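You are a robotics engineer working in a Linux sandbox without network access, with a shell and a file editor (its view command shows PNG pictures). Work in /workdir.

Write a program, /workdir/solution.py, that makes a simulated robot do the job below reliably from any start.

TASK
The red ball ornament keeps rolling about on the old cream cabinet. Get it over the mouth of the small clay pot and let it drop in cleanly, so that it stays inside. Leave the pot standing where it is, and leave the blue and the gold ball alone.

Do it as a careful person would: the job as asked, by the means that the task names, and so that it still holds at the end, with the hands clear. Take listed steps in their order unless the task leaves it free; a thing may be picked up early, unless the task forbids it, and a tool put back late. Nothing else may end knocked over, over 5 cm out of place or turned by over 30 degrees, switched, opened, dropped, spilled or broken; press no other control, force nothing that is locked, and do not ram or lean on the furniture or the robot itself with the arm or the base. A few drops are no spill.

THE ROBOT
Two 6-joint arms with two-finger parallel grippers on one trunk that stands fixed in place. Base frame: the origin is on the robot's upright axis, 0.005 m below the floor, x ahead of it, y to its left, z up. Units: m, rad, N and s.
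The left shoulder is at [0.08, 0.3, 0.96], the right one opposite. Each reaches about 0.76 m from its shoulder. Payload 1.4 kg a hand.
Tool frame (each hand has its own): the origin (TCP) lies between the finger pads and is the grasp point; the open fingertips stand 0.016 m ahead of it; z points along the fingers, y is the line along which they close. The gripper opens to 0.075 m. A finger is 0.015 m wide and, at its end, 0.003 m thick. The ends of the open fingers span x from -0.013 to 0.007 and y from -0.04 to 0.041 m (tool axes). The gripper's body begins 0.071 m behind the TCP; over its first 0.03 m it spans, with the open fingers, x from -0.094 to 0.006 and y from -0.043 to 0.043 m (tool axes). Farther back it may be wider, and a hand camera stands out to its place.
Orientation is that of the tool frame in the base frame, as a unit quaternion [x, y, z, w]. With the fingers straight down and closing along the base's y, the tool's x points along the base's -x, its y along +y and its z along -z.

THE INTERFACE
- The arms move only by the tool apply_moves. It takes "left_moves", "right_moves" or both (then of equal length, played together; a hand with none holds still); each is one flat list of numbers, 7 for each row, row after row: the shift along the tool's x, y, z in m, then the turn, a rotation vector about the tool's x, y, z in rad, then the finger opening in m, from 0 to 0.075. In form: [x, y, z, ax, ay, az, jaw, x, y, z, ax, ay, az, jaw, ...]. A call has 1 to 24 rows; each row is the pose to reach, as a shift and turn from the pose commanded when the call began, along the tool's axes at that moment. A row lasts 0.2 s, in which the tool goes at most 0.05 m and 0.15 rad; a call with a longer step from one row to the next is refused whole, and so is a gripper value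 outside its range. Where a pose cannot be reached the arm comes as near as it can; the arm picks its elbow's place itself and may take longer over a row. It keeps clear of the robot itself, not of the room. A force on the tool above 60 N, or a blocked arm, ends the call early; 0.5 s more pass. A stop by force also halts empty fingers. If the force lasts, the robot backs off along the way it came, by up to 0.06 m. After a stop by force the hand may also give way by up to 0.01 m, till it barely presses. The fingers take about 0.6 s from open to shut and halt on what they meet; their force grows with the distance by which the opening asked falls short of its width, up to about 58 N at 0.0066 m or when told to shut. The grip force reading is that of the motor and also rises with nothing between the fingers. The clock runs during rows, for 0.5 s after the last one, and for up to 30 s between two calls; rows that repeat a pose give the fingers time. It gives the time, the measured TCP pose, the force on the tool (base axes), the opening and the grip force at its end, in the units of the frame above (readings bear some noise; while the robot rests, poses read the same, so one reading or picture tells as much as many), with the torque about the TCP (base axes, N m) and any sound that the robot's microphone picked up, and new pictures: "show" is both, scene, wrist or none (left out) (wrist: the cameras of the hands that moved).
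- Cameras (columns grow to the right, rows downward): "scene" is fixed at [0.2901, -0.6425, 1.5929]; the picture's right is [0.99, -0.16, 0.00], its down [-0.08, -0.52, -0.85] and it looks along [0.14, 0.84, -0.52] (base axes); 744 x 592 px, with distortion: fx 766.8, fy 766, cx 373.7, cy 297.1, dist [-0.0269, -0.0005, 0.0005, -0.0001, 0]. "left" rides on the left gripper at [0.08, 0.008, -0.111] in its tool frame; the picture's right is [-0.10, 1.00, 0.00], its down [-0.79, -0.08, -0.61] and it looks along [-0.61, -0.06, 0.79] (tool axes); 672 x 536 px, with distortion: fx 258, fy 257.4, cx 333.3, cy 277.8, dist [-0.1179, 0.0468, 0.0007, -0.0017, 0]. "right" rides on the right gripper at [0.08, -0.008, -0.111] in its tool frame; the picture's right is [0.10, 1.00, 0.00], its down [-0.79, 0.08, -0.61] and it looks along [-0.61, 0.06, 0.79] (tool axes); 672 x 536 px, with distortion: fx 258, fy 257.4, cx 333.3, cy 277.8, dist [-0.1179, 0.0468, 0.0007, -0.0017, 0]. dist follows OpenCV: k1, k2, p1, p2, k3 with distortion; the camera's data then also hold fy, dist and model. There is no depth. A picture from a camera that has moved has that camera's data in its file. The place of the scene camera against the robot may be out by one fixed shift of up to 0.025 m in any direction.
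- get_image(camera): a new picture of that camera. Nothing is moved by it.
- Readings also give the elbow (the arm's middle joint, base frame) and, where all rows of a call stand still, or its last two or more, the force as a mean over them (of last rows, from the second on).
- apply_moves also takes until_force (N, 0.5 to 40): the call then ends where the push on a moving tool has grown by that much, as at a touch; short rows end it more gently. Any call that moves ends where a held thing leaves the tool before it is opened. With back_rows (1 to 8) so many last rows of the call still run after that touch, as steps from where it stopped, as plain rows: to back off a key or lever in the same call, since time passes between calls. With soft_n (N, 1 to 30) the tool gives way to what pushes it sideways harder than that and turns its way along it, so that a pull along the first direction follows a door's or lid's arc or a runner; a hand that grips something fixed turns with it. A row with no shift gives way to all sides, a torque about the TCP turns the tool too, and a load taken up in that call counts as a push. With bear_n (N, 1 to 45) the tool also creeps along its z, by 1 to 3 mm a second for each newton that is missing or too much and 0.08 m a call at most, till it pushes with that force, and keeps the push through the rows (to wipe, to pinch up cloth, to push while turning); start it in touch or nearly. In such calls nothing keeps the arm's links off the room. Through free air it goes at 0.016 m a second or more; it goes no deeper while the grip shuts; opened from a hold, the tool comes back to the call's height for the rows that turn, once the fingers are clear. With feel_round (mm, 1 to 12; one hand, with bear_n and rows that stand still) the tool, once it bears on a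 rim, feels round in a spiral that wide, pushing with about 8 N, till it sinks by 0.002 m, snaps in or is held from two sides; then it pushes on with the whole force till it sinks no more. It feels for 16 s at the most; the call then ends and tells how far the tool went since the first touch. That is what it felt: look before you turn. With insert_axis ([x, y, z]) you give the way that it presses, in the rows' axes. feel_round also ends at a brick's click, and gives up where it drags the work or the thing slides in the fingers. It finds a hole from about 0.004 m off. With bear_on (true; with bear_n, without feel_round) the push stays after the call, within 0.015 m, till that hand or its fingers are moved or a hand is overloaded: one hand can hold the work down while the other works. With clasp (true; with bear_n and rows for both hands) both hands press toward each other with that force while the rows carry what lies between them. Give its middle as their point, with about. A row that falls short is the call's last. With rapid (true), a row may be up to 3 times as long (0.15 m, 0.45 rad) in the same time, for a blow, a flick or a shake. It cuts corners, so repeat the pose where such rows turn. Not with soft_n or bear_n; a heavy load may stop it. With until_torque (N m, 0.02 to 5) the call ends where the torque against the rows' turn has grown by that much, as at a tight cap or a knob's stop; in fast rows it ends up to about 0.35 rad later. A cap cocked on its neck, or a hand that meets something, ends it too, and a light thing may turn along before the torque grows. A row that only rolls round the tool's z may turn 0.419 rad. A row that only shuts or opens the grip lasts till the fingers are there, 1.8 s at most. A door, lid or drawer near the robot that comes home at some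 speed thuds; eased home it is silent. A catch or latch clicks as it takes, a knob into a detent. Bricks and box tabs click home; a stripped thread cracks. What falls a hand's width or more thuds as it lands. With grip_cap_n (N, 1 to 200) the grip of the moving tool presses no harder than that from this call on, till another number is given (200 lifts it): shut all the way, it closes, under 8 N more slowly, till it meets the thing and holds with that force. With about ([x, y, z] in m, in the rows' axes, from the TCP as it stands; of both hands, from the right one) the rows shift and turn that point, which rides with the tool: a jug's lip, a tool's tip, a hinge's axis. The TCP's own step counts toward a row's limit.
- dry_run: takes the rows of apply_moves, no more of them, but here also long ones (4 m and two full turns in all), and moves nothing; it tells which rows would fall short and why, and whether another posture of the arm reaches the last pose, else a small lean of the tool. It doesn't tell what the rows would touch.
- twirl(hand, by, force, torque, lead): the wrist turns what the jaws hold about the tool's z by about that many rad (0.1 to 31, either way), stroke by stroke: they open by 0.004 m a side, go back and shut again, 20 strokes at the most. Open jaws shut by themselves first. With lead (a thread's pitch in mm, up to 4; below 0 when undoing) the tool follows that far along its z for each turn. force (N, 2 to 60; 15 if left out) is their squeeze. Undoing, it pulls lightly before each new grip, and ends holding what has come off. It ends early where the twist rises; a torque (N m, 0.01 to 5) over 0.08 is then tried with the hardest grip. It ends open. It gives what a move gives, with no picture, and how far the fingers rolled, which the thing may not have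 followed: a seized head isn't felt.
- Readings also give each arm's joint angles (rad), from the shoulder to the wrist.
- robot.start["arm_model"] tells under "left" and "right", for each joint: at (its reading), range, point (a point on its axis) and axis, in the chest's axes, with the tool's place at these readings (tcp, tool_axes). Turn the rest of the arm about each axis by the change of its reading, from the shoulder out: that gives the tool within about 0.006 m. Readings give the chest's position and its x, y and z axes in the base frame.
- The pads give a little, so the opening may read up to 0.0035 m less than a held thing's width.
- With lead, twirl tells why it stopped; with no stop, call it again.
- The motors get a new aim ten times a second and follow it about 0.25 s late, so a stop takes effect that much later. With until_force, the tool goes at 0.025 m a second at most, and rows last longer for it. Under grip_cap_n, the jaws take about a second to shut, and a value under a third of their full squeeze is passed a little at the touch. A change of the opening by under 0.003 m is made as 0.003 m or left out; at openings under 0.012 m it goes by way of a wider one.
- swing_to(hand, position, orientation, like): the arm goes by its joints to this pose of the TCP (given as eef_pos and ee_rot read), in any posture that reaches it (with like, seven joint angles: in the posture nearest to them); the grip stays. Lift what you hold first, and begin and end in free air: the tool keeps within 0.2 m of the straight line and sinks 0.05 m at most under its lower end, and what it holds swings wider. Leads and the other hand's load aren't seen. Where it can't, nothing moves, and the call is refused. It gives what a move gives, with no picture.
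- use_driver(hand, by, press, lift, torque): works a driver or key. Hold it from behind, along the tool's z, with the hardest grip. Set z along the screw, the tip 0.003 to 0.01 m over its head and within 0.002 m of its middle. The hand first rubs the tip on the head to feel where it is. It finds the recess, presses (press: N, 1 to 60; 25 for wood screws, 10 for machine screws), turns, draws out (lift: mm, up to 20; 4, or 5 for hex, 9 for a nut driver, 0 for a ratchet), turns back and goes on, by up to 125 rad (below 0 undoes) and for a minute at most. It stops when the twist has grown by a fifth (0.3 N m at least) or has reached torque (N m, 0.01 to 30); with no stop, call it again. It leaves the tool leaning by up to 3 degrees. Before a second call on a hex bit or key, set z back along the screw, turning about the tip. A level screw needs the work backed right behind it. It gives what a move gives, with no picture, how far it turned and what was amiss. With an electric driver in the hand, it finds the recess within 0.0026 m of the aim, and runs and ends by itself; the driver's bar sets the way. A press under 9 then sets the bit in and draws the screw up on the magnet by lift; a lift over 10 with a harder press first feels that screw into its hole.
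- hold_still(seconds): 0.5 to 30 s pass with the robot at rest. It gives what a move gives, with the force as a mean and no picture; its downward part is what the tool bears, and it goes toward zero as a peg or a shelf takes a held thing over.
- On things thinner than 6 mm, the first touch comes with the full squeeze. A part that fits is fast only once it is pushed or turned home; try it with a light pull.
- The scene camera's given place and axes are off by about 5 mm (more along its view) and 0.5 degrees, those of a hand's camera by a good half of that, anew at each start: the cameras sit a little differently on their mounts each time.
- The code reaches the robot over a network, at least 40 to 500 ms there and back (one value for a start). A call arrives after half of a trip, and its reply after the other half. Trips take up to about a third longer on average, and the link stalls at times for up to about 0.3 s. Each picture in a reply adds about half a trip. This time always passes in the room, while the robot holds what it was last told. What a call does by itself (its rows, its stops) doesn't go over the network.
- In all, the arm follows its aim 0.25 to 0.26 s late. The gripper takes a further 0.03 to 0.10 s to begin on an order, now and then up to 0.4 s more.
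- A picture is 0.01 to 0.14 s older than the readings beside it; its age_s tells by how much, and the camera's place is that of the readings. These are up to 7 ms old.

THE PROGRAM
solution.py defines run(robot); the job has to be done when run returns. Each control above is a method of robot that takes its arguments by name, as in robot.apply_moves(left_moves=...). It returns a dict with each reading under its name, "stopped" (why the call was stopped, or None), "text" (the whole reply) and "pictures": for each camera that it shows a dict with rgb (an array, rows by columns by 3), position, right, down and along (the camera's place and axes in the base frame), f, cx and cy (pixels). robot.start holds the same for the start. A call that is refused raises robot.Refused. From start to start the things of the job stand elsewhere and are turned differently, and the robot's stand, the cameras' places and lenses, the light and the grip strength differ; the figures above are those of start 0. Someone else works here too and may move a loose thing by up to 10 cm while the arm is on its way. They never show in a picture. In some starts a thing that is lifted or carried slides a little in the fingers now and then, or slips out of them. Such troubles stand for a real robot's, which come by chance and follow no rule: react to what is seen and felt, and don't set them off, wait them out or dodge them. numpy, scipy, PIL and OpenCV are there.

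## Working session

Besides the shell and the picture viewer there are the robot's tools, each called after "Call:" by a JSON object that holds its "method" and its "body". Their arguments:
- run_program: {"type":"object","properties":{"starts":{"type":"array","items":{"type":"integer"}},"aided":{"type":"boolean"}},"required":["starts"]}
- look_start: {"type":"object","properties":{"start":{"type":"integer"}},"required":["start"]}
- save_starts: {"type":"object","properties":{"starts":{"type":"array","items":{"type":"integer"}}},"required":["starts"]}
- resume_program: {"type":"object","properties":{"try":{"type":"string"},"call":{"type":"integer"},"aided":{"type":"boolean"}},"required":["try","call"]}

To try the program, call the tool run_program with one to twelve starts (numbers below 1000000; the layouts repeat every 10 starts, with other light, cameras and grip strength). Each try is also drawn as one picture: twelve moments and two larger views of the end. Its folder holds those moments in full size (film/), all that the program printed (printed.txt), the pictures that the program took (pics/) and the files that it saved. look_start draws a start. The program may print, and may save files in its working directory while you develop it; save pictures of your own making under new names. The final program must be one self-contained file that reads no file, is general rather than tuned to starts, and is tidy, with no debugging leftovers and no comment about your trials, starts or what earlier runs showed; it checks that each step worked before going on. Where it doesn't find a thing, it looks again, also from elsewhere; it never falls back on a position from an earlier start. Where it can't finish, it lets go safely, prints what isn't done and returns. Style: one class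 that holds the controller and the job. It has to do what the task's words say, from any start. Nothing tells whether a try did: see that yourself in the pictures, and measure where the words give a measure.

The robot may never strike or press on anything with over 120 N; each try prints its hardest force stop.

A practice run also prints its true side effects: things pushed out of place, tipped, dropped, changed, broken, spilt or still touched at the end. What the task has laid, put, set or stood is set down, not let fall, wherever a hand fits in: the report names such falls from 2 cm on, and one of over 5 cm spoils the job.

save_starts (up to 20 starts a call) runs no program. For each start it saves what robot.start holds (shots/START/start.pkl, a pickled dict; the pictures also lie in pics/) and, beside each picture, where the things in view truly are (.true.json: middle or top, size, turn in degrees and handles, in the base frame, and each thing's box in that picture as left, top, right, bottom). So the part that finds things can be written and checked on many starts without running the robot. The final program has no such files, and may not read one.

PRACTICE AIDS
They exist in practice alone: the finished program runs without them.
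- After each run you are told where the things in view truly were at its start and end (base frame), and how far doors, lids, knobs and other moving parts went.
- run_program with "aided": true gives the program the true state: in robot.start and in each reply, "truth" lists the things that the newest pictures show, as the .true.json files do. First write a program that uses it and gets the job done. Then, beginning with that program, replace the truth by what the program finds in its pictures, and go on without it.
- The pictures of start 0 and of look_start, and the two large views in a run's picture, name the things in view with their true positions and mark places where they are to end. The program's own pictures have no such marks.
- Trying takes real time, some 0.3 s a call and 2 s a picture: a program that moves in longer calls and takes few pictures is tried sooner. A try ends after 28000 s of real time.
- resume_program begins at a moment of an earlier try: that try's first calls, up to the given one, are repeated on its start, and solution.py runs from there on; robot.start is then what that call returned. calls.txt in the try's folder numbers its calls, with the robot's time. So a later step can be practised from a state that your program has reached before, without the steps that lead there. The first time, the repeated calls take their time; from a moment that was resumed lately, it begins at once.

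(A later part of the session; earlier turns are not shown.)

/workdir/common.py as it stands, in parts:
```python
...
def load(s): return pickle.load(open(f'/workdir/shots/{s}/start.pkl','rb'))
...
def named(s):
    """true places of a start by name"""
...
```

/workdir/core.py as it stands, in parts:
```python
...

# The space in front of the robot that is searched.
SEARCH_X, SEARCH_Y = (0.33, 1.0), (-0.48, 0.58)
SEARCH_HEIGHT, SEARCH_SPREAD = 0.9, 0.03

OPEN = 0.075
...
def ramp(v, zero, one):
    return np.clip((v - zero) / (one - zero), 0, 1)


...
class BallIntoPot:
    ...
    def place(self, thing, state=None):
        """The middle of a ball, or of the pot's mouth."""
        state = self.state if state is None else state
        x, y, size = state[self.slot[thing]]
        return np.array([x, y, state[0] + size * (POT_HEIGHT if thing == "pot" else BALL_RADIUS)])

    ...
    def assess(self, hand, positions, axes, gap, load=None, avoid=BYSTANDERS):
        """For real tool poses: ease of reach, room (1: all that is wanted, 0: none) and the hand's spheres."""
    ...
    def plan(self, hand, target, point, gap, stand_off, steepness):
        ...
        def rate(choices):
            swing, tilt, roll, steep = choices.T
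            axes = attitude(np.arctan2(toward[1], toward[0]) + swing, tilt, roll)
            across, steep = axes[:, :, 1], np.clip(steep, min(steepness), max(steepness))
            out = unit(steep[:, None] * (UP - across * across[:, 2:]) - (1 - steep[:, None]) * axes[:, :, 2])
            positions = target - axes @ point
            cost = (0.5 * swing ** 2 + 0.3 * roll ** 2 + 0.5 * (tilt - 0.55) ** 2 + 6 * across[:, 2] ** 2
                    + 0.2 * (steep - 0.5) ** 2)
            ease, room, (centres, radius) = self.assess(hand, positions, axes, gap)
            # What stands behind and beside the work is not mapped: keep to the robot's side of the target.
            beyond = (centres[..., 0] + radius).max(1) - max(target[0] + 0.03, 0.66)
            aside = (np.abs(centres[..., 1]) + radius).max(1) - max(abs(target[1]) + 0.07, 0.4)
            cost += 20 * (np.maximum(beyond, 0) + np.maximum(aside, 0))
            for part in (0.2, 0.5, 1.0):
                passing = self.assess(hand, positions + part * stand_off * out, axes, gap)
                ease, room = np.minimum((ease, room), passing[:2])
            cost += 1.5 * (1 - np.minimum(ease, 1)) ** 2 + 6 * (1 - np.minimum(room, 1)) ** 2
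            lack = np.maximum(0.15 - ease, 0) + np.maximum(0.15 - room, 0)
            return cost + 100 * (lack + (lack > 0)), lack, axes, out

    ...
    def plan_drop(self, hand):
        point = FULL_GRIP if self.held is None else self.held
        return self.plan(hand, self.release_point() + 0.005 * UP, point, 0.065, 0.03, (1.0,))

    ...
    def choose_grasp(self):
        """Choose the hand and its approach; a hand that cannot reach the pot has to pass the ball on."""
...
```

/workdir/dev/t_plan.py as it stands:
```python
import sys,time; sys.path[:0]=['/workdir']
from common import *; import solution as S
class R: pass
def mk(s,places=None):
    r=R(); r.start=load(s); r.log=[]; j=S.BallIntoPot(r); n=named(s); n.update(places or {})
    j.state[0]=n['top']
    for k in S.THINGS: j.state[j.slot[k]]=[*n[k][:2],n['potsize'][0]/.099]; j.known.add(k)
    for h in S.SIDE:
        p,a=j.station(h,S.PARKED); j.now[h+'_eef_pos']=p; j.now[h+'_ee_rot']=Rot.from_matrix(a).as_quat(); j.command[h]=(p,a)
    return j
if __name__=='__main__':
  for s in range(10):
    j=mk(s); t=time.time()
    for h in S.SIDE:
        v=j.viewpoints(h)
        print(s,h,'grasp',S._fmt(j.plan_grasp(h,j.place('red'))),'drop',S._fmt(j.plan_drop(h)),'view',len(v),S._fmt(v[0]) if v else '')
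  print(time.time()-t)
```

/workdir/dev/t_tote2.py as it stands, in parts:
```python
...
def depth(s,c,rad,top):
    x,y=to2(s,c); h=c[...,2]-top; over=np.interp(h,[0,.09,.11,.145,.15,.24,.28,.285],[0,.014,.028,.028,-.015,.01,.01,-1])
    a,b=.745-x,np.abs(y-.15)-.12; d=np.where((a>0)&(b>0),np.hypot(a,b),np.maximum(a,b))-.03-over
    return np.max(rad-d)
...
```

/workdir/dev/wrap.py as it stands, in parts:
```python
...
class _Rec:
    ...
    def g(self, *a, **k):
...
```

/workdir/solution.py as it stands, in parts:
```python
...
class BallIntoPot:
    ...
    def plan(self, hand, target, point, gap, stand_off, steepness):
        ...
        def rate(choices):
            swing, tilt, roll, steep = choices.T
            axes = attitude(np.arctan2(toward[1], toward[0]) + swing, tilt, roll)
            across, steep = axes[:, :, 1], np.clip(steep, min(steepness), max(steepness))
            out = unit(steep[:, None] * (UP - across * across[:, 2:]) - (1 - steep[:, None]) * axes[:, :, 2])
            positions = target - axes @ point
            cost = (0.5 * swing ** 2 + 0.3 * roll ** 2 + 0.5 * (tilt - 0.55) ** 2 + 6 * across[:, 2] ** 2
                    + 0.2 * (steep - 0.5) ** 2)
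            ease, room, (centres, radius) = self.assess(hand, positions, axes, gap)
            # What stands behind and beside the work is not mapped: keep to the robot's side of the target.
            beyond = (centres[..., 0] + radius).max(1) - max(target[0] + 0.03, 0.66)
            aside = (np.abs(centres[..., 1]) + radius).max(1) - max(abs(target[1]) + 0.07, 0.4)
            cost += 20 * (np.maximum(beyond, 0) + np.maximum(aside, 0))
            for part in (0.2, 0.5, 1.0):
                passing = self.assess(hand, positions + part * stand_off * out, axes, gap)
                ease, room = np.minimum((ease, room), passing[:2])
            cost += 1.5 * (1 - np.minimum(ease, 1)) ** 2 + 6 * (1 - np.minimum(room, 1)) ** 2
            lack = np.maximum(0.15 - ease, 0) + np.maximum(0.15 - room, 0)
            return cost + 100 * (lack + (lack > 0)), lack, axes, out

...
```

```bash
cd /workdir && sed -n 660,1000p core.py; cat dev/wrap.py
```

```text
            way = [ends[0], *vias, ends[1]]
            positions, frames = interpolate([ends[0]] + way, 0.012)
            ease, room, _ = self.assess(hand, positions, frames, gap, load, avoid)
            if ease.min() < min(ease[0], 0.1) - 0.05 or room.min() < min(room[0], 0.3) - 0.1:
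                continue
            steps = np.linalg.norm(np.diff(positions, axis=0), axis=1)
            cost = np.sum(steps + 0.3 * (1 - np.minimum(room[1:], 1)) ** 2)
            if cost < least:
                best, least = way, cost
        if best is None:
            return False
        way = [self.as_read(hand, *pose) for pose in best]
        return self.play({hand: interpolate(way, 0.03 if load is None else 0.016)}, show)

    def station(self, hand, pose):
        x, y, height, heading, tilt = pose
        return np.array([x, SIDE[hand] * y, self.top + height]), attitude(SIDE[hand] * heading, tilt)

    def go_to_station(self, hand, pose):
        position, axes = self.station(hand, pose)
        return np.linalg.norm(position - self.pose(hand)[0]) < 0.03 or self.travel(hand, position, axes)

    def raise_hands(self):
        """Draw both hands back from the cabinet's edge and lift them to look over the top."""
        paths = {}
        for hand in SIDE:
            position, axes = self.command[hand]
            back = np.array([PARKED[0], position[1], position[2] + 0.015])
            way = [(position, axes), (back, axes), self.station(hand, RAISED), self.station(hand, LOOKOUTS[0])]
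            paths[hand] = interpolate(way, 0.03)
        return self.play(paths)

    # ---- The job

    def ball_on_top(self):
        """Whether the newest pictures showed the ball, and outside the pot."""
        apart = np.linalg.norm((self.place("red") - self.place("pot"))[:2])
        return "red" in self.seen and "pot" in self.known and apart > 0.7 * POT_RADIUS

    def ball_at_rest(self, camera):
        """Watch the ball until it has stopped rolling. False if it is out of this camera's sight."""
        last = None
        for _ in range(15):
            self.look(camera, everywhere=True)
            if not self.ball_on_top():
                return False
            if last is not None and np.linalg.norm(self.place("red") - last) < 0.002:
                break
            last = self.place("red")
            self.robot.hold_still(seconds=0.5)
        return True

    def search(self):
        """Find the ball and the pot again, from one lookout after another."""
        for pose, hand in itertools.product(LOOKOUTS, (self.hand, OTHER[self.hand])):
            if self.go_to_station(OTHER[hand], PARKED) and self.go_to_station(hand, pose):
                if self.ball_at_rest(hand) or self.ball_at_rest("scene"):
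                    return True
        return False

    def best_grasp(self, hand):
        """The approach for the firmest grip that reach and room allow."""
        best = self.plan_grasp(hand, self.place("red"))
        for point, handicap in ((TIP_GRIP, 0.4), (EDGE_GRIP, 20)):
            if best.cost > handicap:
                grasp = self.plan_grasp(hand, self.place("red"), point)
                if grasp.cost + handicap < best.cost:
                    best = grasp._replace(cost=grasp.cost + handicap)
        return best

    def choose_grasp(self):
        """Choose the hand and its approach; a hand that cannot reach the pot has to pass the ball on."""
        grasp = {hand: self.best_grasp(hand) for hand in SIDE}
        drop = {hand: self.plan_drop(hand) for hand in SIDE}
        cost = {hand: grasp[hand].cost + min(drop[hand].cost, drop[OTHER[hand]].cost + 4)
                + np.linalg.norm(self.pose(hand)[0] - self.place("red")) for hand in SIDE if grasp[hand].fits}
        if not cost or not any(approach.fits for approach in drop.values()):
            return None
        self.hand = min(cost, key=cost.get)
        return grasp[self.hand]

    def gap_to(self, target, point):
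        """From a point of the working hand to a target, in base axes."""
        position, axes = self.pose(self.hand)
        return target - position - axes @ point

    def close_in(self, grasp):
        """Bring the open fingers round the ball in shrinking steps. False if the ball or the room is gone."""
        ball = self.place("red")
        stand_offs = [0.06, 0.04, 0.022, 0.01, 0.002]
        step = self.gap_to(ball, grasp.point) + stand_offs[0] * grasp.out
        for count in range(18):
            if not self.shift(step, grasp.axes if stand_offs[0] > 0.03 else None) or "red" not in self.seen:
                return False
            goal = self.place("red") - grasp.axes @ grasp.point
            room = self.assess(self.hand, goal[None], grasp.axes[None], OPEN)[1][0]
            if room < 0.05 or np.linalg.norm((self.place("red") - ball)[:2]) > 0.015:
                return False
            error = self.gap_to(self.place("red"), grasp.point)
            if np.all(np.abs(error @ grasp.axes + [0, 0, 0.002]) < GRIP_TOLERANCE * max(1, count / 9)):
                return True
            centred = abs(error @ grasp.axes[:, 1]) < 0.005
            while len(stand_offs) > 1 and centred and -error @ grasp.out < stand_offs[0] + 0.01:
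                stand_offs.pop(0)
            # Small steps are cut back, since joints that stick overshoot when they come free.
            step = (error + stand_offs[0] * grasp.out) * (1 if len(stand_offs) > 1 else 0.7)
        return False

    def holding(self):
        """Whether the ball is still between the fingers; if not, they open again."""
        gap, width = self.now[self.hand + "_finger_gap"], 2 * BALL_RADIUS * self.size("red")
        if self.held is not None and (gap > 0.75 * width or (gap > 0.004 and "red" in self.seen)):
            return True
        self.held = None
        self.set_jaw(OPEN)
        return False

    def free_spots(self):
        """Places for the ball between the things, and so surely on the top, but clear of them all."""
        ball = self.place("red")
        others = np.array([[*self.place(thing)[:2], ball[2]] for thing in self.known - {"red"}])
        ends = [(a + b) / 2 for a, b in itertools.combinations_with_replacement(others, 2)]
        spots = [ball + part * (end - ball) for end in ends for part in (0.15, 0.3, 0.5, 0.75, 1.0)]
        return [spot for spot in spots if np.linalg.norm(others - spot, axis=1).min() > 0.11]

    def draw_nearer(self):
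        """Slide the barely held ball over the top, if there is a spot where it is easier to grip."""
        ball, (position, axes) = self.place("red"), self.pose(self.hand)
        best, least = ball, np.inf
        for spot in [ball] + self.free_spots():
            path = interpolate([(position, axes)] * 2 + [(position + spot - ball, axes)], 0.01)
            ease, room, _ = self.assess(self.hand, *path, OPEN, self.held)
            if ease.min() > min(ease[0], 0.2) - 0.05 and room.min() > min(room[0], 0.3) - 0.05:
                cost = min(self.plan_grasp(hand, spot).cost for hand in SIDE) + 10 * np.linalg.norm(spot - ball)
                if cost < least:
                    best, least = spot, cost
        for spot in np.linspace(ball, best, 2 + int(np.linalg.norm(best - ball) / 0.025))[1:]:
            if not self.shift(self.gap_to(spot + 0.002 * UP, self.held)) or not self.holding():
                return
            self.state[self.slot["red"][:2]] = spot[:2]
        self.shift(self.gap_to(best, self.held))

    def pick_up(self, grasp, leeway):
        """Grip the ball and lift it if it sits well on the pads. Otherwise the open hand backs off again."""
        ball = self.place("red")
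        start = ball - grasp.axes @ grasp.point + STAND_OFF * grasp.out
        if not (self.go_to_station(OTHER[self.hand], PARKED) and self.travel(self.hand, start, grasp.axes, show=True)):
            return False
        if "red" not in self.seen or np.linalg.norm((self.place("red") - ball)[:2]) > 0.02:
            return False
        if self.close_in(grasp):
            self.held = grasp.point
            self.set_jaw(0.0, show=True, grip_cap_n=GRIP_FORCE)
            if self.holding() and np.abs(self.held - FULL_GRIP).max() > leeway:
                self.draw_nearer()
            elif self.held is not None:
                self.shift(0.04 * grasp.out)
                if self.holding():
                    return True
        rise = max(start[2] - self.pose(self.hand)[0][2], 0)
        self.let_go(rise * grasp.out / grasp.out[2])
        return False

    def carry_to_pot(self, axes):
        """Hold the ball over the mouth and lower it there. False if the pot or the ball has moved."""
        pot = self.place("pot")
        if not self.travel(self.hand, self.release_point() + 0.035 * UP - axes @ self.held, axes, show=True):
            return False
        heights = [0.02, 0.009, 0.002]
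        for count in range(12):
            if "pot" not in self.seen:
                self.look(self.hand, "scene")
            if not self.holding() or "pot" not in self.seen or np.linalg.norm(self.place("pot") - pot) > 0.02:
                return False
            error = self.gap_to(self.release_point(), self.held)
            aside, slack = np.linalg.norm(error[:2]), max(1, count / 6)
            if aside < 0.004 * slack and abs(error[2]) < 0.007 * slack:
                return True
            if len(heights) > 1 and aside < 0.006 * slack and -error[2] < heights[0] + 0.008:
                heights.pop(0)
            if not self.shift((error + heights[0] * UP) * (1 if len(heights) > 1 else 0.7)):
                return False
        return False

    def let_go(self, out):
        """Open a little so that the ball leaves without a push, then draw away."""
        if self.held is not None:
            self.held = None
            self.set_jaw(min(self.now[self.hand + "_finger_gap"] + 0.014, OPEN))
            self.robot.hold_still(seconds=0.5)
        self.shift(out, show=False)
        self.jaw[self.hand] = OPEN

    def look_for_pot(self):
        """With the ball in the hand, find the pot again."""
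        for pose in (None, *LOOKOUTS):
            if pose is None or self.go_to_station(self.hand, pose):
                self.look(self.hand, "scene", everywhere=True)
            if not self.holding() or "pot" in self.seen:
                return "pot" in self.seen
        return False

    def deliver(self):
        """Carry the ball to the pot and let it drop. False if it was not let go there."""
        for _ in range(4):
            drop = self.plan_drop(self.hand)
            if not drop.fits:
                break
            if self.carry_to_pot(drop.axes):
                self.let_go(0.03 * UP)
                return True
            if not self.holding() or not ("pot" in self.seen or self.look_for_pot()) or self.held is None:
                break
        return False

    def set_down(self):
        """Put the ball on a free spot, if possible one that both hands reach."""
        spots = self.free_spots() + [self.place("red")]
        spots.sort(key=lambda spot: sum(self.plan_grasp(hand, spot).cost for hand in SIDE))
        for spot in spots:
            _, fits, point, axes, out = self.plan_grasp(self.hand, spot, self.held)
            if fits and self.travel(self.hand, spot - axes @ point + 0.04 * out, axes, show=True):
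                for height in (0.015, 0.005, 0.0):
                    if self.holding():
                        self.shift(self.gap_to(spot + height * out, self.held))
                self.let_go(STAND_OFF * out)
                self.state[self.slot["red"][:2]] = spot[:2]
            if self.held is None or not self.holding():
                return

    def viewpoints(self, hand):
        """Poses from which the hand's camera looks steeply into the pot, the best first."""
        mouth, picture = self.place("pot"), self.pictures[hand]
        out = unit((mouth - self.arm[hand]["base"]) * [1, 1, 0])
        slope, swing, tilt, roll = np.radians(
            grid([46, 52, 58, 65], np.arange(-45, 46, 15), np.arange(15, 96, 5), np.arange(-90, 91, 30))).T
        sight = np.cos(slope)[:, None] * out - np.sin(slope)[:, None] * UP
        axes = attitude(np.arctan2(out[1], out[0]) + swing, tilt, roll)
        positions = mouth - 0.2 * sight - axes @ picture["offset"]
        u, v = project(picture, np.einsum("ni,nij->nj", sight, axes @ picture["axes"])).T
        in_view = (np.abs(u - picture["cx"]) < picture["cx"] - 70) & (v > 60) & (v < picture["cy"] - 70)
        ease, room, _ = self.assess(hand, positions, axes, OPEN)
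        cost = np.linalg.norm(turn_between(self.pose(hand)[1], axes), axis=1) - 3 * slope
        fine = np.flatnonzero(in_view & (ease > 0.3) & (room > 1) & (positions[:, 0] < max(mouth[0], 0.6)))
        return [(positions[i], axes[i]) for i in fine[np.argsort(cost[fine])]]

    def ball_in_pot(self):
        """Look into the pot with either hand, and with the scene camera."""
        for hand in (self.hand, OTHER[self.hand]):
            poses = self.viewpoints(hand)[:3]
            if poses and self.go_to_station(OTHER[hand], PARKED):
                if any(self.travel(hand, *pose, show=True) for pose in poses) and self.shows_ball_in_pot(hand):
                    return True
            self.look("scene", everywhere=True)
            if self.ball_on_top():
                return False
            if self.shows_ball_in_pot("scene"):
                return True
        return False

    def work(self):
        """Do the job. Returns what is not done, or None."""
        self.see("scene", self.now["pictures"]["scene"], everywhere=True)
        raised = self.raise_hands()
        self.look(*SIDE, everywhere=True)
        found = raised and self.ball_on_top()
        for attempt in range(10):
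            if not found and not self.search():
                if "pot" not in self.known:
                    return "the clay pot was not found"
                return None if self.ball_in_pot() else "the red ball was seen neither on the cabinet nor in the pot"
            grasp = self.choose_grasp()
            if grasp is None:
                return "no hand can safely reach both the red ball and the pot"
            if self.pick_up(grasp, 0.009 + 0.0005 * attempt):
                if self.deliver() and self.ball_in_pot():
                    return None
                if self.held is not None:
                    self.set_down()
                if self.held is not None:
                    return "the red ball could be brought neither to the pot nor back down"
            found = self.ball_at_rest(self.hand)
        return "the red ball got away at every attempt"

    def run(self):
        trouble = self.work()
        if self.held is not None:
            self.set_down()
        for hand in (self.hand, OTHER[self.hand]) * 2:
            self.go_to_station(hand, PARKED)
        print(f"Not done: {trouble}." if trouble else "Done: the red ball lies in the clay pot.")


def run(robot):
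    BallIntoPot(robot).run()


# ---- development recorder
import pickle, time, traceback
_out = []
_ARM = {'left': {'at': [-0.00454, 0.13928, 0.0, 2.06664, 0.93742, 1.57656, -0.00524], 'range': [[-2.58309, 3.01942], [-1.53589, 2.05949], [0.0, 0.0], [0.03491, 3.05433], [-1.53589, 1.53589], [0.03491, 3.10669], [-2.05949, 2.05949]], 'point': [[0.06, 0.3, -0.0409], [0.08, 0.3001, 0.0], [0.08, 0.3001, 0.0], [0.1167, 0.3002, 0.2614], [0.3495, 0.3013, 0.1644], [0.3889, 0.3015, 0.0903], [0.3493, 0.3015, 0.0551]], 'axis': [[0.0, 0.0, -1.0], [-0.0045, 1.0, 0.0], [0.0, 0.0, 0.0], [-0.0045, 1.0, 0.0], [-0.0045, 1.0, 0.0], [1.0, 0.0045, -0.0017], [0.0017, -0.0057, 1.0]], 'slides': [False, False, False, False, False, False, False], 'tcp': [0.3051, 0.3023, -0.0758], 'tool_axes': [[-1.0, 0.0007, 0.0017], [0.0007, 1.0, 0.0057], [-0.0017, 0.0057, -1.0]]}, 'right': {'at': [-0.00384, 0.13823, 0.0, 2.06612, 0.93515, 1.56451, -0.00384], 'range': [[-2.58309, 3.01942], [-1.53589, 2.05949], [0.0, 0.0], [0.03491, 3.05433], [-1.53589, 1.53589], [0.03491, 3.10669], [-2.05949, 2.05949]], 'point': [[0.06, -0.3, -0.0409], [0.08, -0.3001, 0.0], [0.08, -0.3001, 0.0], [0.1164, -0.3002, 0.2615], [0.3493, -0.3011, 0.1648], [0.389, -0.3013, 0.0909], [0.3496, -0.3009, 0.0555]], 'axis': [[0.0, 0.0, 1.0], [0.0039, 1.0, 0.0], [0.0, 0.0, 0.0], [0.0039, 1.0, 0.0], [0.0039, 1.0, 0.0], [-1.0, 0.0039, -0.0021], [0.0021, 0.0062, -1.0]], 'slides': [False, False, False, False, False, False, False], 'tcp': [0.3059, -0.3001, -0.0756], 'tool_axes': [[-1.0, 0.0001, -0.0021], [0.0001, 1.0, 0.0062], [0.0021, 0.0062, -1.0]]}}
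def _fmt(v):
    if isinstance(v, np.ndarray):
        if v.shape == (3, 3):
            z = v[:, 2]
            return f"<head {np.degrees(np.arctan2(z[1], z[0])):.0f} tilt {np.degrees(np.arccos(-z[2])):.0f} side {np.degrees(np.arcsin(v[2, 1])):.0f}>"
        return str(np.round(v, 4).tolist())
    if isinstance(v, (float, np.floating)): return f"{v:.3f}"
    if isinstance(v, tuple): return "(" + ", ".join(map(_fmt, v)) + ")"
    if isinstance(v, dict): return "{..}"
    return str(v)
class _Rec:
    def __init__(self, robot):
        self.r = robot; self.start = robot.start; self.Refused = robot.Refused; self.log = [("start", {}, robot.start)]
    def __getattr__(self, name):
        def call(**kw):
            rep = getattr(self.r, name)(**kw); self.log.append((name, kw, rep))
            extra = [l for l in rep["text"].split("\n") if not l.startswith(("time", "left_", "right_", "chest", "taken", "left joints", "right joints"))]
            if rep.get("stopped") or extra: _out.append(f"    !! {name} {rep.get('stopped')} {extra}"[:300])
            return rep
        return call
def _trace(name):
    f = getattr(BallIntoPot, name)
    def g(self, *a, **k):
        t = time.process_time(); r = f(self, *a, **k)
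        s = f"{self.now['time']:5.1f} #{len(self.robot.log) - 1} {name}({', '.join(map(_fmt, a))}) -> {_fmt(r)}"
        if name == "see":
            s = "    " + s + " " + " ".join(f"{t_}{np.round(self.place(t_)[:2], 3).tolist()}" for t_ in THINGS if t_ in self.seen) + f" top {self.top:.4f} size {self.size('red'):.3f} {self.size('pot'):.3f}"
            if a[0] == self.hand:
                s += f" held {np.round(1000 * self.held, 1)} derr {np.round(1000 * self.gap_to(self.release_point(), self.held), 1)} gap {self.now[self.hand + '_finger_gap']}" if self.held is not None else f" gerr {np.round(1000 * self.gap_to(self.place('red'), FULL_GRIP), 1)}"
        _out.append(s + f" [{time.process_time() - t:.1f}s]")
        return r
    setattr(BallIntoPot, name, g)
for _n in "see travel plan_grasp plan_drop choose_grasp close_in pick_up carry_to_pot deliver set_down draw_nearer search ball_at_rest ball_in_pot shows_ball_in_pot look_for_pot".split():
    if hasattr(BallIntoPot, _n): _trace(_n)
def run(robot):
    if "arm_model" not in robot.start or len(robot.start.get("pictures") or {}) < 3:
        robot.start["arm_model"] = _ARM
        robot.start["pictures"] = {c: robot.get_image(camera=c)["pictures"][c] for c in ("scene", "left", "right")}
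    rec = _Rec(robot)
    try:
        BallIntoPot(rec).run()
    finally:
        open("trace.txt", "w").write("\n".join(_out) + "\n")
        pickle.dump(rec.log, open("log.pkl", "wb"))
```

```bash
cd /workdir && cat dev/t_tote2.py; ls dev; ls runs | tail -5; nproc
```

```text
import sys; sys.path[:0]=['/workdir','/workdir/dev']
from t_plan import *
from multiprocessing import Pool
DR={0:(.567,.232,.56,-.147),1:(.578,.208,.561,-.171),2:(.553,.21,.546,-.169),3:(.552,.234,.572,-.145),4:(.627,.187,.608,-.192),5:(.601,.307,.644,-.07),6:(.6,.279,.646,-.098),7:(.58,.228,.538,-.149),8:(.65,.21,.617,-.168),9:(.578,.242,.555,-.137)}
def to2(s,p):
    z=lambda a:a[...,0]+1j*a[...,1]; l,r=z(np.reshape(DR[s],(2,2))); l2,r2=z(np.reshape(DR[2],(2,2))); q=(z(p)-l)/(r-l)*(r2-l2)+l2; return q.real,q.imag
def depth(s,c,rad,top):
    x,y=to2(s,c); h=c[...,2]-top; over=np.interp(h,[0,.09,.11,.145,.15,.24,.28,.285],[0,.014,.028,.028,-.015,.01,.01,-1])
    a,b=.745-x,np.abs(y-.15)-.12; d=np.where((a>0)&(b>0),np.hypot(a,b),np.maximum(a,b))-.03-over
    return np.max(rad-d)
def one(a):
    s,k=a; rng=np.random.default_rng(k); j=mk(s); n=named(s); p=n['red'][:2]
    while k:
        t=rng.uniform(0,6.283); p=n['red'][:2]+rng.uniform(.05,.11)*np.array([np.cos(t),np.sin(t)])
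        if all(np.linalg.norm(p-n[o][:2])>(.05 if o=='pot' else .027)+.04 for o in S.BYSTANDERS) and depth(s,np.array([*p,j.top+.027]),.027,j.top)<-.005: break
    if p[0]<.6: return s,*p,-.05,0,0
    j.state[j.slot['red'][:2]]=p; prep(j,s); g=j.choose_grasp()
    if g is None: return s,*p,np.nan,0,0
    P=j.place('red')-g.axes@g.point+np.linspace(0,.085,8)[:,None]*g.out; e,r,(c,rad)=j.assess(j.hand,P,np.array([g.axes]*8),.075)
    return s,*p,depth(s,c,rad,j.top),r.min(),g.point[0]>.01
LS=list(map(int,sys.argv[1:])); prep=lambda j,s:None
def main():
    R=np.array(Pool(2).map(one,[(s,k) for s in LS for k in range(81)]))
    for s in LS:
        Q=R[R[:,0]==s]; print(s,'nominal',(1000*Q[0,3]).round(),Q[0,4].round(2),'moved: deepest mm',np.sort(1000*Q[1:,3])[::-1][:14].round().tolist(),'edge',int(Q[:,5].sum()),'room',np.sort(Q[Q[:,3]>-.05,4])[:3].round(2))
if __name__=='__main__': main()
aided1.py
cmp.py
colours.pkl
colours.py
colours2.py
core_v1.py
core_v2.py
core_v3.py
diffs.py
edges.py
events.py
feed.py
hand.pkl
overlay.py
replay.py
sheet.py
t_112.py
t_carry.py
t_dbg.py
t_env.py
t_err.py
t_hand.py
t_inpot.py
t_l2.py
t_l2b.py
t_l2c.py
t_l2d.py
t_l2e.py
t_mc.py
t_mock.py
t_mock1.py
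t_mount.py
t_paths.py
t_plan.py
t_play.py
t_pot.py
t_room.py
t_scene.py
t_scene2.py
t_servo.py
t_tote.py
t_tote2.py
tr.sh
vis.py
wrap.py
013_start307
013_start308
013_start309
013_start312
013_start316
2
```

```bash
cd /workdir && cp core.py dev/core_v4.py && python - <<'E'
s=open('core.py').read()
old='''            beyond = (centres[..., 0] + radius).max(1) - max(target[0] + 0.03, 0.66)
            aside = (np.abs(centres[..., 1]) + radius).max(1) - max(abs(target[1]) + 0.07, 0.4)
            cost += 20 * (np.maximum(beyond, 0) + np.maximum(aside, 0))
'''
new='''            beyond = (centres[..., 0] + radius).max(1) - max(target[0] + 0.03, FREE_AHEAD)
            aside = (np.abs(centres[..., 1]) + radius).max(1) - max(abs(target[1]) + 0.07, FREE_ASIDE)
            cost += 20 * (np.maximum(beyond, 0) + np.maximum(aside, 0)) + (np.maximum(beyond - 0.02, 0) / 0.01) ** 2
'''
assert old in s
s=s.replace(old,new)
old='''# The space in front of the robot that is searched.
SEARCH_X, SEARCH_Y = (0.33, 1.0), (-0.48, 0.58)
SEARCH_HEIGHT, SEARCH_SPREAD = 0.9, 0.03
'''
new='''# The space in front of the robot that is searched, and the part of it in which the hand moves freely.
SEARCH_X, SEARCH_Y = (0.33, 1.0), (-0.48, 0.58)
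SEARCH_HEIGHT, SEARCH_SPREAD = 0.9, 0.03
FREE_AHEAD, FREE_ASIDE = 0.66, 0.4
'''
assert old in s
s=s.replace(old,new)
open('core.py','w').write(s)
E
cat core.py dev/wrap.py > solution.py; time OMP_NUM_THREADS=1 python dev/t_tote2.py 1 2 3 6
```

```text
1 nominal -70.0 1.17 moved: deepest mm [-20.0, -25.0, -34.0, -34.0, -35.0, -35.0, -36.0, -37.0, -45.0, -45.0, -46.0, -47.0, -48.0, -49.0] edge 2 room [0.25 0.43 0.49]
2 nominal -6.0 0.51 moved: deepest mm [33.0, 31.0, 25.0, 24.0, 20.0, 19.0, 19.0, 18.0, 18.0, 17.0, 17.0, 17.0, 16.0, 16.0] edge 0 room [0.51 0.57 0.63]
3 nominal -72.0 1.03 moved: deepest mm [-44.0, -45.0, -48.0, -49.0, -50.0, -50.0, -50.0, -50.0, -50.0, -50.0, -50.0, -50.0, -50.0, -50.0] edge 2 room [0.24 0.24 0.4 ]
6 nominal -90.0 1.0 moved: deepest mm [-8.0, -21.0, -23.0, -26.0, -29.0, -29.0, -29.0, -30.0, -31.0, -31.0, -32.0, -42.0, -45.0, -46.0] edge 8 room [0.17 0.31 0.35]
real	1m24.870s
user	2m37.953s
sys	0m6.010s
```

```bash
cd /workdir && python - <<'E'
s=open('core.py').read()
old=s[s.index("            beyond = (centres[..., 0]"):s.index("            for part in (0.2, 0.5, 1.0):")]
new='''            ahead, aside = (np.abs(centres[..., :2]) + radius[:, None]).max(1).T
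            cost += 20 * np.maximum(aside - max(abs(target[1]) + 0.07, FREE_ASIDE), 0)
            cost += 20 * np.maximum(ahead - max(target[0] + 0.03, FREE_AHEAD), 0)
            cost += (np.maximum(ahead - max(target[0] + 0.03, FREE_AHEAD + 0.02), 0) / 0.01) ** 2
'''
s=s.replace(old,new)
open('core.py','w').write(s)
E
cat core.py dev/wrap.py > solution.py; time OMP_NUM_THREADS=1 python dev/t_tote2.py 1 2 3 5 6 8
```

```text
1 nominal -70.0 1.17 moved: deepest mm [-20.0, -24.0, -34.0, -34.0, -34.0, -35.0, -36.0, -37.0, -45.0, -45.0, -45.0, -47.0, -48.0, -49.0] edge 2 room [0.25 0.43 0.49]
2 nominal -6.0 0.51 moved: deepest mm [21.0, 21.0, 19.0, 17.0, 17.0, 15.0, 14.0, 13.0, 10.0, 9.0, 9.0, 8.0, 6.0, 4.0] edge 0 room [0.51 0.53 0.62]
3 nominal -72.0 1.03 moved: deepest mm [-43.0, -43.0, -47.0, -47.0, -50.0, -50.0, -50.0, -50.0, -50.0, -50.0, -50.0, -50.0, -50.0, -50.0] edge 2 room [0.24 0.24 0.4 ]
5 nominal -50.0 0.0 moved: deepest mm [-50.0, -50.0, -50.0, -50.0, -50.0, -50.0, -50.0, -50.0, -50.0, -50.0, -50.0, -50.0, -50.0, -50.0] edge 0 room []
6 nominal -90.0 1.0 moved: deepest mm [-8.0, -22.0, -26.0, -29.0, -29.0, -31.0, -31.0, -32.0, -32.0, -42.0, -45.0, -46.0, -46.0, -48.0] edge 8 room [0.17 0.31 0.35]
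8 nominal -50.0 0.0 moved: deepest mm [-50.0, -50.0, -50.0, -50.0, -50.0, -50.0, -50.0, -50.0, -50.0, -50.0, -50.0, -50.0, -50.0, -50.0] edge 0 room []
real	1m47.448s
user	3m14.387s
sys	0m6.355s
```

```bash
cd /workdir && cp core.py dev/core_v5.py && python - <<'E'
s=open('core.py').read()
old=s[s.index("            ahead, aside = (np.abs"):s.index("            for part in (0.2, 0.5, 1.0):")]
new='''            ahead, aside = (np.abs(centres[..., :2]) + radius[:, None]).max(1).T
            cost += 20 * np.maximum(aside - max(abs(target[1]) + 0.07, FREE_ASIDE), 0)
            cost += 20 * np.maximum(ahead - max(target[0] + 0.03, FREE_AHEAD), 0)
            limit = np.maximum(target[0] + 0.03 * ramp(centres[..., 2] - target[2], 0.08, 0), FREE_AHEAD + 0.02)
            cost += (np.maximum(centres[..., 0] + radius - limit, 0).max(1) / 0.01) ** 2
'''
s=s.replace(old,new)
open('core.py','w').write(s)
E
cat core.py dev/wrap.py > solution.py; time OMP_NUM_THREADS=1 python dev/t_tote2.py 1 2 3 6
```

```text
1 nominal -69.0 1.17 moved: deepest mm [-16.0, -21.0, -22.0, -23.0, -26.0, -27.0, -29.0, -31.0, -32.0, -33.0, -34.0, -35.0, -36.0, -36.0] edge 2 room [0.22 0.38 0.38]
2 nominal -6.0 0.51 moved: deepest mm [-1.0, -1.0, -2.0, -3.0, -4.0, -4.0, -4.0, -4.0, -5.0, -5.0, -6.0, -6.0, -7.0, -7.0] edge 0 room [0.29 0.45 0.51]
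3 nominal -72.0 1.03 moved: deepest mm [-32.0, -37.0, -37.0, -39.0, -41.0, -43.0, -44.0, -44.0, -45.0, -46.0, -47.0, -48.0, -49.0, -49.0] edge 2 room [0.23 0.24 0.24]
6 nominal -90.0 1.0 moved: deepest mm [-8.0, -30.0, -31.0, -32.0, -32.0, -33.0, -35.0, -36.0, -47.0, -48.0, -48.0, -50.0, -50.0, -50.0] edge 8 room [0.17 0.22 0.42]
real	1m40.668s
user	3m7.187s
sys	0m6.764s
```

```bash
cd /workdir && cp core.py dev/core_v6.py && cat dev/t_plan.py | head -40; cat > dev/t_cmp3.py <<'E'
import sys; sys.path[:0]=['/workdir','/workdir/dev']
args=sys.argv[1:]; sys.argv=sys.argv[:1]
from t_tote2 import *
import pickle
def one2(a):
    s,k=a; rng=np.random.default_rng(k); j=mk(s); n=named(s); p=n['red'][:2]
    while k:
        t=rng.uniform(0,6.283); p=n['red'][:2]+rng.uniform(.05,.11)*np.array([np.cos(t),np.sin(t)])
        if all(np.linalg.norm(p-n[o][:2])>(.05 if o=='pot' else .027)+.04 for o in S.BYSTANDERS) and depth(s,np.array([*p,j.top+.027]),.027,j.top)<-.005: break
    if p[0]<.6 and k: return None
    j.state[j.slot['red'][:2]]=p; g=j.choose_grasp()
    if g is None: return [s,k,*p]+[np.nan]*12
    P=j.place('red')-g.axes@g.point+np.linspace(0,.085,8)[:,None]*g.out; e,r,(c,rad)=j.assess(j.hand,P,np.array([g.axes]*8),.075)
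    rt=j.assess(j.hand,P,np.array([g.axes]*8),.075,avoid=())[1]
    d=j.plan_drop(j.hand); z=g.axes[:,2]; zd=d.axes[:,2]
    return [s,k,*p,depth(s,c,rad,j.top),r.min(),rt.min(),e.min(),g.point[2],np.degrees(np.arctan2(z[1],z[0])),np.degrees(np.arccos(-z[2])),np.degrees(np.arcsin(g.axes[2,1])),j.hand=='left',np.degrees(np.arctan2(zd[1],zd[0])),np.degrees(np.arccos(-zd[2])),d.cost]
if __name__=='__main__':
    R=np.array([r for r in Pool(2).map(one2,[(s,k) for s in range(10) for k in range(61)]) if r])
    pickle.dump(R,open(args[0],'wb'))
E
for v in 4 6; do cat dev/core_v$v.py dev/wrap.py > solution.py; OMP_NUM_THREADS=1 python dev/t_cmp3.py /tmp/v$v.pkl; done
python - <<'E'
import pickle,numpy as np
np.set_printoptions(linewidth=200,suppress=True,precision=3)
for v in (4,6):
    R=pickle.load(open(f'/tmp/v{v}.pkl','rb'))
    print('v',v,len(R),'none',np.isnan(R[:,4]).sum(),'depth>0',(R[:,4]>0).sum(),'room<.3',(R[:,5]<.3).sum(),'<.5',(R[:,5]<.5).sum(),'<.7',(R[:,5]<.7).sum(),'top<.5',(R[:,6]<.5).sum(),'ease<.3',(R[:,7]<.3).sum(),'<.6',(R[:,7]<.6).sum(),'max tilt',np.nanmax(R[:,10]),'max side',np.nanmax(abs(R[:,11])))
    print(R[R[:,1]==0])
E
```

```text
import sys,time; sys.path[:0]=['/workdir']
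from common import *; import solution as S
class R: pass
def mk(s,places=None):
    r=R(); r.start=load(s); r.log=[]; j=S.BallIntoPot(r); n=named(s); n.update(places or {})
    j.state[0]=n['top']
    for k in S.THINGS: j.state[j.slot[k]]=[*n[k][:2],n['potsize'][0]/.099]; j.known.add(k)
    for h in S.SIDE:
        p,a=j.station(h,S.PARKED); j.now[h+'_eef_pos']=p; j.now[h+'_ee_rot']=Rot.from_matrix(a).as_quat(); j.command[h]=(p,a)
    return j
if __name__=='__main__':
  for s in range(10):
    j=mk(s); t=time.time()
    for h in S.SIDE:
        v=j.viewpoints(h)
        print(s,h,'grasp',S._fmt(j.plan_grasp(h,j.place('red'))),'drop',S._fmt(j.plan_drop(h)),'view',len(v),S._fmt(v[0]) if v else '')
  print(time.time()-t)
v 4 216 none 0 depth>0 19 room<.3 5 <.5 19 <.7 42 top<.5 18 ease<.3 25 <.6 53 max tilt 70.76028769865668 max side 38.970479407993246
[[  0.      0.      0.455   0.252  -0.195   1.156   1.156   4.552   0.003  -6.959  31.513   0.      1.    -26.72   48.071   0.092]
 [  1.      0.      0.653  -0.117  -0.07    1.165   1.165   1.444   0.003  10.046  45.837   0.493   0.      1.24   34.607   0.051]
 [  2.      0.      0.611   0.13   -0.004   0.574   0.597   0.738   0.008 -46.6    37.185 -16.302   1.    -21.692  31.513   0.05 ]
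 [  3.      0.      0.649  -0.072  -0.072   1.027   1.027   1.296   0.003  13.157  47.842   0.      0.     -0.285  44.748   0.077]
 [  4.      0.      0.521  -0.157  -0.223   1.187   1.187   3.849   0.003  17.222  31.513   0.      0.      7.854  46.352   0.084]
 [  5.      0.      0.503   0.183  -0.182   1.094   1.094   4.368   0.003 -14.807  31.513   0.      1.    -25.982  72.536   0.308]
 [  6.      0.      0.643   0.045  -0.09    0.996   1.215   1.      0.003  -9.886  48.243   0.      1.    -43.108  65.89    0.23 ]
 [  7.      0.      0.516   0.046  -0.115   1.063   1.063   2.352   0.003 -29.089  31.513   0.      1.    -42.09   48.071   0.092]
 [  8.      0.      0.585  -0.051  -0.156   1.107   1.107   0.996   0.003  25.366  36.497   0.      0.      5.432  31.513   0.05 ]
 [  9.      0.      0.423  -0.06   -0.244   1.001   1.001   4.536   0.003  33.456  31.513   0.      0.     13.832  31.513   0.05 ]]
v 6 216 none 0 depth>0 0 room<.3 9 <.5 25 <.7 66 top<.5 25 ease<.3 22 <.6 55 max tilt 71.16135815524828 max side 39.5512640855162
[[  0.      0.      0.455   0.252  -0.195   1.156   1.156   4.552   0.003  -6.959  31.513   0.      1.    -26.72   48.071   0.092]
 [  1.      0.      0.653  -0.117  -0.069   1.167   1.167   1.516   0.003   8.212  46.295   0.497   0.      1.24   34.607   0.051]
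 [  2.      0.      0.611   0.13   -0.006   0.505   0.63    0.972   0.008 -44.537  37.643 -15.797   1.    -21.692  31.513   0.05 ]
 [  3.      0.      0.649  -0.072  -0.072   1.027   1.027   1.296   0.003  13.157  47.842   0.      0.     -0.285  44.748   0.077]
 [  4.      0.      0.521  -0.157  -0.223   1.187   1.187   3.849   0.003  17.222  31.513   0.      0.      7.854  46.352   0.084]
 [  5.      0.      0.503   0.183  -0.182   1.094   1.094   4.368   0.003 -14.807  31.513   0.      1.    -25.982  72.536   0.308]
 [  6.      0.      0.643   0.045  -0.09    0.996   1.215   1.      0.003  -9.886  48.243   0.      1.    -43.108  65.89    0.23 ]
 [  7.      0.      0.516   0.046  -0.115   1.063   1.063   2.352   0.003 -29.089  31.513   0.      1.    -42.09   48.071   0.092]
 [  8.      0.      0.585  -0.051  -0.156   1.107   1.107   0.996   0.003  25.366  36.497   0.      0.      5.432  31.513   0.05 ]
 [  9.      0.      0.423  -0.06   -0.244   1.001   1.001   4.536   0.003  33.456  31.513   0.      0.     13.832  31.513   0.05 ]]
```

```bash
cd /workdir && python - <<'E'
import pickle,numpy as np
np.set_printoptions(linewidth=200,suppress=True,precision=2)
A,B=(pickle.load(open(f'/tmp/v{v}.pkl','rb')) for v in (4,6))
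print('s k x y | depth room top ease grip head tilt side left')
for a,b in zip(A,B):
    if b[5]<.5 or a[4]>0.012: print(int(a[0]),int(a[1]),a[2:4].round(3),'|',np.r_[1000*a[4],a[5:8],1000*a[8],a[9:13].round()],'|',np.r_[1000*b[4],b[5:8],1000*b[8],b[9:13].round()])
E
```

```text
s k x y | depth room top ease grip head tilt side left
1 14 [ 0.62 -0.21] | [-141.      0.45    0.45    0.46    8.     24.     25.    -21.      0.  ] | [-141.      0.45    0.45    0.46    8.     24.     25.    -21.      0.  ]
1 29 [ 0.73 -0.09] | [-34.28   0.64   0.64   0.19   8.    21.    57.   -16.     0.  ] | [-36.34   0.47   0.47   0.18   8.    12.    57.    18.     0.  ]
1 34 [ 0.76 -0.11] | [-36.47   0.25   0.25   0.15   8.    21.    61.   -22.     0.  ] | [-29.11   0.22   0.22   0.15   8.    17.    62.   -22.     0.  ]
1 41 [ 0.74 -0.14] | [-37.15   0.49   0.49   0.24   8.     7.    59.   -18.     0.  ] | [-38.67   0.45   0.45   0.36   8.     8.    59.   -19.     0.  ]
1 47 [ 0.65 -0.21] | [-109.28    0.71    0.73    0.84    8.    -42.     56.    -15.      0.  ] | [-113.65    0.46    0.46    1.05    8.    -38.     58.    -13.      0.  ]
1 53 [ 0.75 -0.11] | [-35.27   0.43   0.43   0.16   8.    21.    59.   -19.     0.  ] | [-27.41   0.38   0.38   0.2    8.    16.    60.   -20.     0.  ]
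2 1 [0.68 0.21] | [19.42  1.17  1.17  1.02  3.   -5.   43.    0.    1.  ] | [-4.33  0.92  0.94  2.83  8.    1.   52.    1.    1.  ]
2 4 [0.67 0.12] | [ 18.27   0.94   0.95   1.99   3.   -30.    50.     3.     1.  ] | [ -7.56   0.67   0.76   3.19   8.   -24.    56.    14.     1.  ]
2 9 [0.66 0.08] | [ 19.13   0.94   0.94   1.3    3.   -44.    51.     3.     1.  ] | [-4.57  0.66  0.72  0.85  3.   14.   52.   -6.    1.  ]
2 10 [0.67 0.11] | [ 25.47   0.95   0.95   1.56   3.   -32.    50.     3.     1.  ] | [ -4.17   0.6    0.62   3.22   8.   -24.    57.    16.     1.  ]
2 13 [0.68 0.05] | [ 20.17   0.91   0.94   0.85   8.   -42.    54.    10.     1.  ] | [-12.58   0.55   0.66   0.9    8.     1.    54.   -10.     1.  ]
2 16 [0.67 0.17] | [ 12.7    1.     1.11   2.24   3.   -15.    49.     1.     1.  ] | [-11.96   0.83   0.87   3.26   8.    -8.    54.    11.     1.  ]
2 22 [0.67 0.05] | [ 15.83   0.94   0.94   0.88   8.   -46.    53.     9.     1.  ] | [-19.18   0.81   0.81   0.88   8.     2.    53.   -10.     1.  ]
2 28 [0.67 0.05] | [ 16.82   0.88   0.93   0.84   8.   -45.    54.    10.     1.  ] | [-18.73   0.69   0.81   0.82   8.     0.    53.   -10.     1.  ]
2 31 [0.66 0.1 ] | [ 14.43   0.94   0.94   1.55   3.   -39.    51.     3.     1.  ] | [ -1.19   0.67   0.73   2.11   8.   -35.    55.     8.     1.  ]
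2 33 [0.67 0.09] | [ 24.37   0.94   0.94   1.36   3.   -38.    51.     3.     1.  ] | [ -9.26   0.68   0.79   1.19   8.    16.    54.   -13.     1.  ]
2 41 [0.65 0.07] | [ 16.28   0.94   0.94   1.1    3.   -48.    50.     3.     1.  ] | [-10.69   0.76   0.76   0.74   3.    12.    52.    -6.     1.  ]
2 46 [0.66 0.1 ] | [ 15.18   0.94   0.94   1.56   3.   -39.    51.     3.     1.  ] | [-3.61  0.58  0.6   0.78  3.   19.   53.   -8.    1.  ]
2 51 [0.68 0.11] | [ 30.61   0.95   0.95   1.24   3.   -33.    50.     3.     1.  ] | [ -0.91   0.56   0.56   3.07   8.   -24.    58.    17.     1.  ]
3 3 [ 0.7  -0.04] | [-49.11   0.61   0.61   0.2    8.    25.    56.   -14.     0.  ] | [-36.73   0.43   0.43   0.21   8.    11.    56.    16.     0.  ]
3 4 [ 0.72 -0.1 ] | [-61.65   0.63   0.63   0.21   8.    21.    56.   -14.     0.  ] | [-46.89   0.45   0.45   0.36   8.     9.    58.   -16.     0.  ]
3 11 [ 0.7  -0.01] | [-48.12   0.4    0.4    0.18   8.    28.    58.   -17.     0.  ] | [-43.48   0.24   0.24   0.38   8.    20.    60.   -19.     0.  ]
3 29 [ 0.72 -0.05] | [-44.75   0.24   0.24   0.19   8.    26.    60.   -19.     0.  ] | [-39.03   0.24   0.24   0.16   8.    22.    60.   -19.     0.  ]
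3 32 [ 0.69 -0.  ] | [-51.56   0.49   0.49   0.16   8.    29.    57.   -15.     0.  ] | [-49.23   0.29   0.29   0.54   8.    24.    60.   -19.     0.  ]
3 34 [ 0.75 -0.07] | [-62.47   0.36   0.36   0.33   5.    29.    67.   -33.     0.  ] | [-52.63   0.36   0.36   0.28   5.    24.    67.   -33.     0.  ]
3 36 [ 0.68 -0.01] | [-61.44   0.76   0.76   0.27   8.    28.    55.   -12.     0.  ] | [-37.08   0.42   0.42   0.55   8.    14.    56.    15.     0.  ]
3 41 [ 0.74 -0.1 ] | [-57.08   0.29   0.29   0.18   8.    22.    60.   -19.     0.  ] | [-48.95   0.24   0.24   0.21   8.    16.    60.   -19.     0.  ]
3 53 [ 0.74 -0.07] | [-60.35   0.53   0.53   0.27   5.    30.    65.   -30.     0.  ] | [-48.21   0.48   0.48   0.29   5.    22.    65.   -31.     0.  ]
6 8 [ 0.69 -0.01] | [-112.48    0.49    0.49    0.18    8.     19.     57.     18.      0.  ] | [-109.39    0.47    0.47    0.17    8.     13.     57.     18.      0.  ]
6 9 [ 0.69 -0.  ] | [-92.53   0.58   0.58   0.17   8.   -24.    58.    16.     1.  ] | [-109.32    0.5     0.5     0.2     8.     12.     57.     18.      0.  ]
6 10 [0.7  0.03] | [-45.29   0.47   0.47   0.16   8.   -17.    57.   -18.     1.  ] | [-52.13   0.45   0.45   0.2    8.   -13.    57.   -19.     1.  ]
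6 13 [ 0.71 -0.03] | [-116.78    0.35    0.35    0.16    8.     16.     58.     20.      0.  ] | [-116.19    0.35    0.35    0.16    8.     15.     58.     20.      0.  ]
6 29 [0.72 0.07] | [-29.2    0.47   0.47   0.15   8.   -14.    57.   -18.     1.  ] | [-31.23   0.47   0.47   0.15   8.   -12.    57.   -18.     1.  ]
6 34 [0.74 0.05] | [-31.44   0.38   0.39   0.49   5.   -35.    68.    36.     1.  ] | [-35.07   0.22   0.22   0.91   5.   -34.    71.    39.     1.  ]
6 35 [0.74 0.  ] | [-61.57   0.2    0.22   0.28   5.   -36.    71.    39.     1.  ] | [-60.14   0.19   0.19   0.35   5.   -38.    71.    40.     1.  ]
6 41 [0.73 0.02] | [-48.54   0.35   0.39   0.33   5.   -43.    68.    36.     1.  ] | [-52.21   0.13   0.22   0.78   5.   -42.    71.    39.     1.  ]
6 51 [0.71 0.02] | [-46.42   0.31   0.31   0.19   8.   -17.    58.   -21.     1.  ] | [-50.64   0.31   0.31   0.19   8.   -15.    58.   -21.     1.  ]
6 60 [0.75 0.08] | [ -8.19   0.17   0.17   0.19   8.   -25.    62.    23.     1.  ] | [ -8.23   0.17   0.17   0.18   8.   -24.    62.    23.     1.  ]
```

```bash
cd /workdir && python - <<'E'
s=open('dev/core_v6.py').read()
old=s[s.index("            # What stands behind and beside"):s.index("            for part in (0.2, 0.5, 1.0):")]
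new='''            # What stands behind and beside the work is not mapped and may overhang: keep to the robot's side.
            limit = np.maximum(target[0] + 0.03 * ramp(centres[..., 2] - target[2], 0.08, 0), FREE_AHEAD)
            beyond = np.maximum(centres[..., 0] + radius - limit, 0).max(1)
            aside = np.maximum(np.abs(centres[..., 1]) + radius - max(abs(target[1]) + 0.07, FREE_ASIDE), 0).max(1)
            cost += WEIGHT * beyond + 20 * aside
'''
open('dev/core_v7.py','w').write(s.replace(old,new.replace('WEIGHT','60')).replace('= 0.66, 0.4','= 0.675, 0.4'))
open('dev/core_v8.py','w').write(s.replace(old,new.replace('WEIGHT','100')).replace('= 0.66, 0.4','= 0.68, 0.4'))
E
for v in 7 8; do cat dev/core_v$v.py dev/wrap.py > solution.py; OMP_NUM_THREADS=1 python dev/t_cmp3.py /tmp/v$v.pkl; done
python - <<'E'
import pickle,numpy as np
np.set_printoptions(linewidth=200,suppress=True,precision=3)
for v in (4,6,7,8):
    R=pickle.load(open(f'/tmp/v{v}.pkl','rb'))
    print('v',v,len(R),'none',np.isnan(R[:,4]).sum(),'depth>0',(R[:,4]>0).sum(),np.sort(1000*R[:,4])[::-1][:6].round(),'room<.3',(R[:,5]<.3).sum(),'<.5',(R[:,5]<.5).sum(),'<.7',(R[:,5]<.7).sum(),'top<.5',(R[:,6]<.5).sum(),'ease<.3',(R[:,7]<.3).sum(),'<.6',(R[:,7]<.6).sum(),'max tilt',np.nanmax(R[:,10]).round(),'max side',np.nanmax(abs(R[:,11])).round())
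    print(R[(R[:,1]==0)&(R[:,0]==2)])
E
```

```text
v 4 216 none 0 depth>0 19 [31. 25. 24. 20. 19. 19.] room<.3 5 <.5 19 <.7 42 top<.5 18 ease<.3 25 <.6 53 max tilt 71.0 max side 39.0
[[  2.      0.      0.611   0.13   -0.004   0.574   0.597   0.738   0.008 -46.6    37.185 -16.302   1.    -21.692  31.513   0.05 ]]
v 6 216 none 0 depth>0 0 [-1. -1. -2. -3. -4. -4.] room<.3 9 <.5 25 <.7 66 top<.5 25 ease<.3 22 <.6 55 max tilt 71.0 max side 40.0
[[  2.      0.      0.611   0.13   -0.006   0.505   0.63    0.972   0.008 -44.537  37.643 -15.797   1.    -21.692  31.513   0.05 ]]
v 7 216 none 0 depth>0 9 [14. 11.  7.  6.  6.  2.] room<.3 6 <.5 20 <.7 58 top<.5 20 ease<.3 22 <.6 54 max tilt 70.0 max side 38.0
[[  2.      0.      0.611   0.13   -0.005   0.555   0.583   0.856   0.008 -46.141  37.643 -16.478   1.    -21.692  31.513   0.05 ]]
v 8 216 none 0 depth>0 3 [ 6.  3.  2. -0. -6. -6.] room<.3 6 <.5 21 <.7 60 top<.5 21 ease<.3 20 <.6 56 max tilt 71.0 max side 39.0
[[  2.      0.      0.611   0.13   -0.006   0.505   0.63    0.972   0.008 -44.537  37.643 -15.797   1.    -21.692  31.513   0.05 ]]
```

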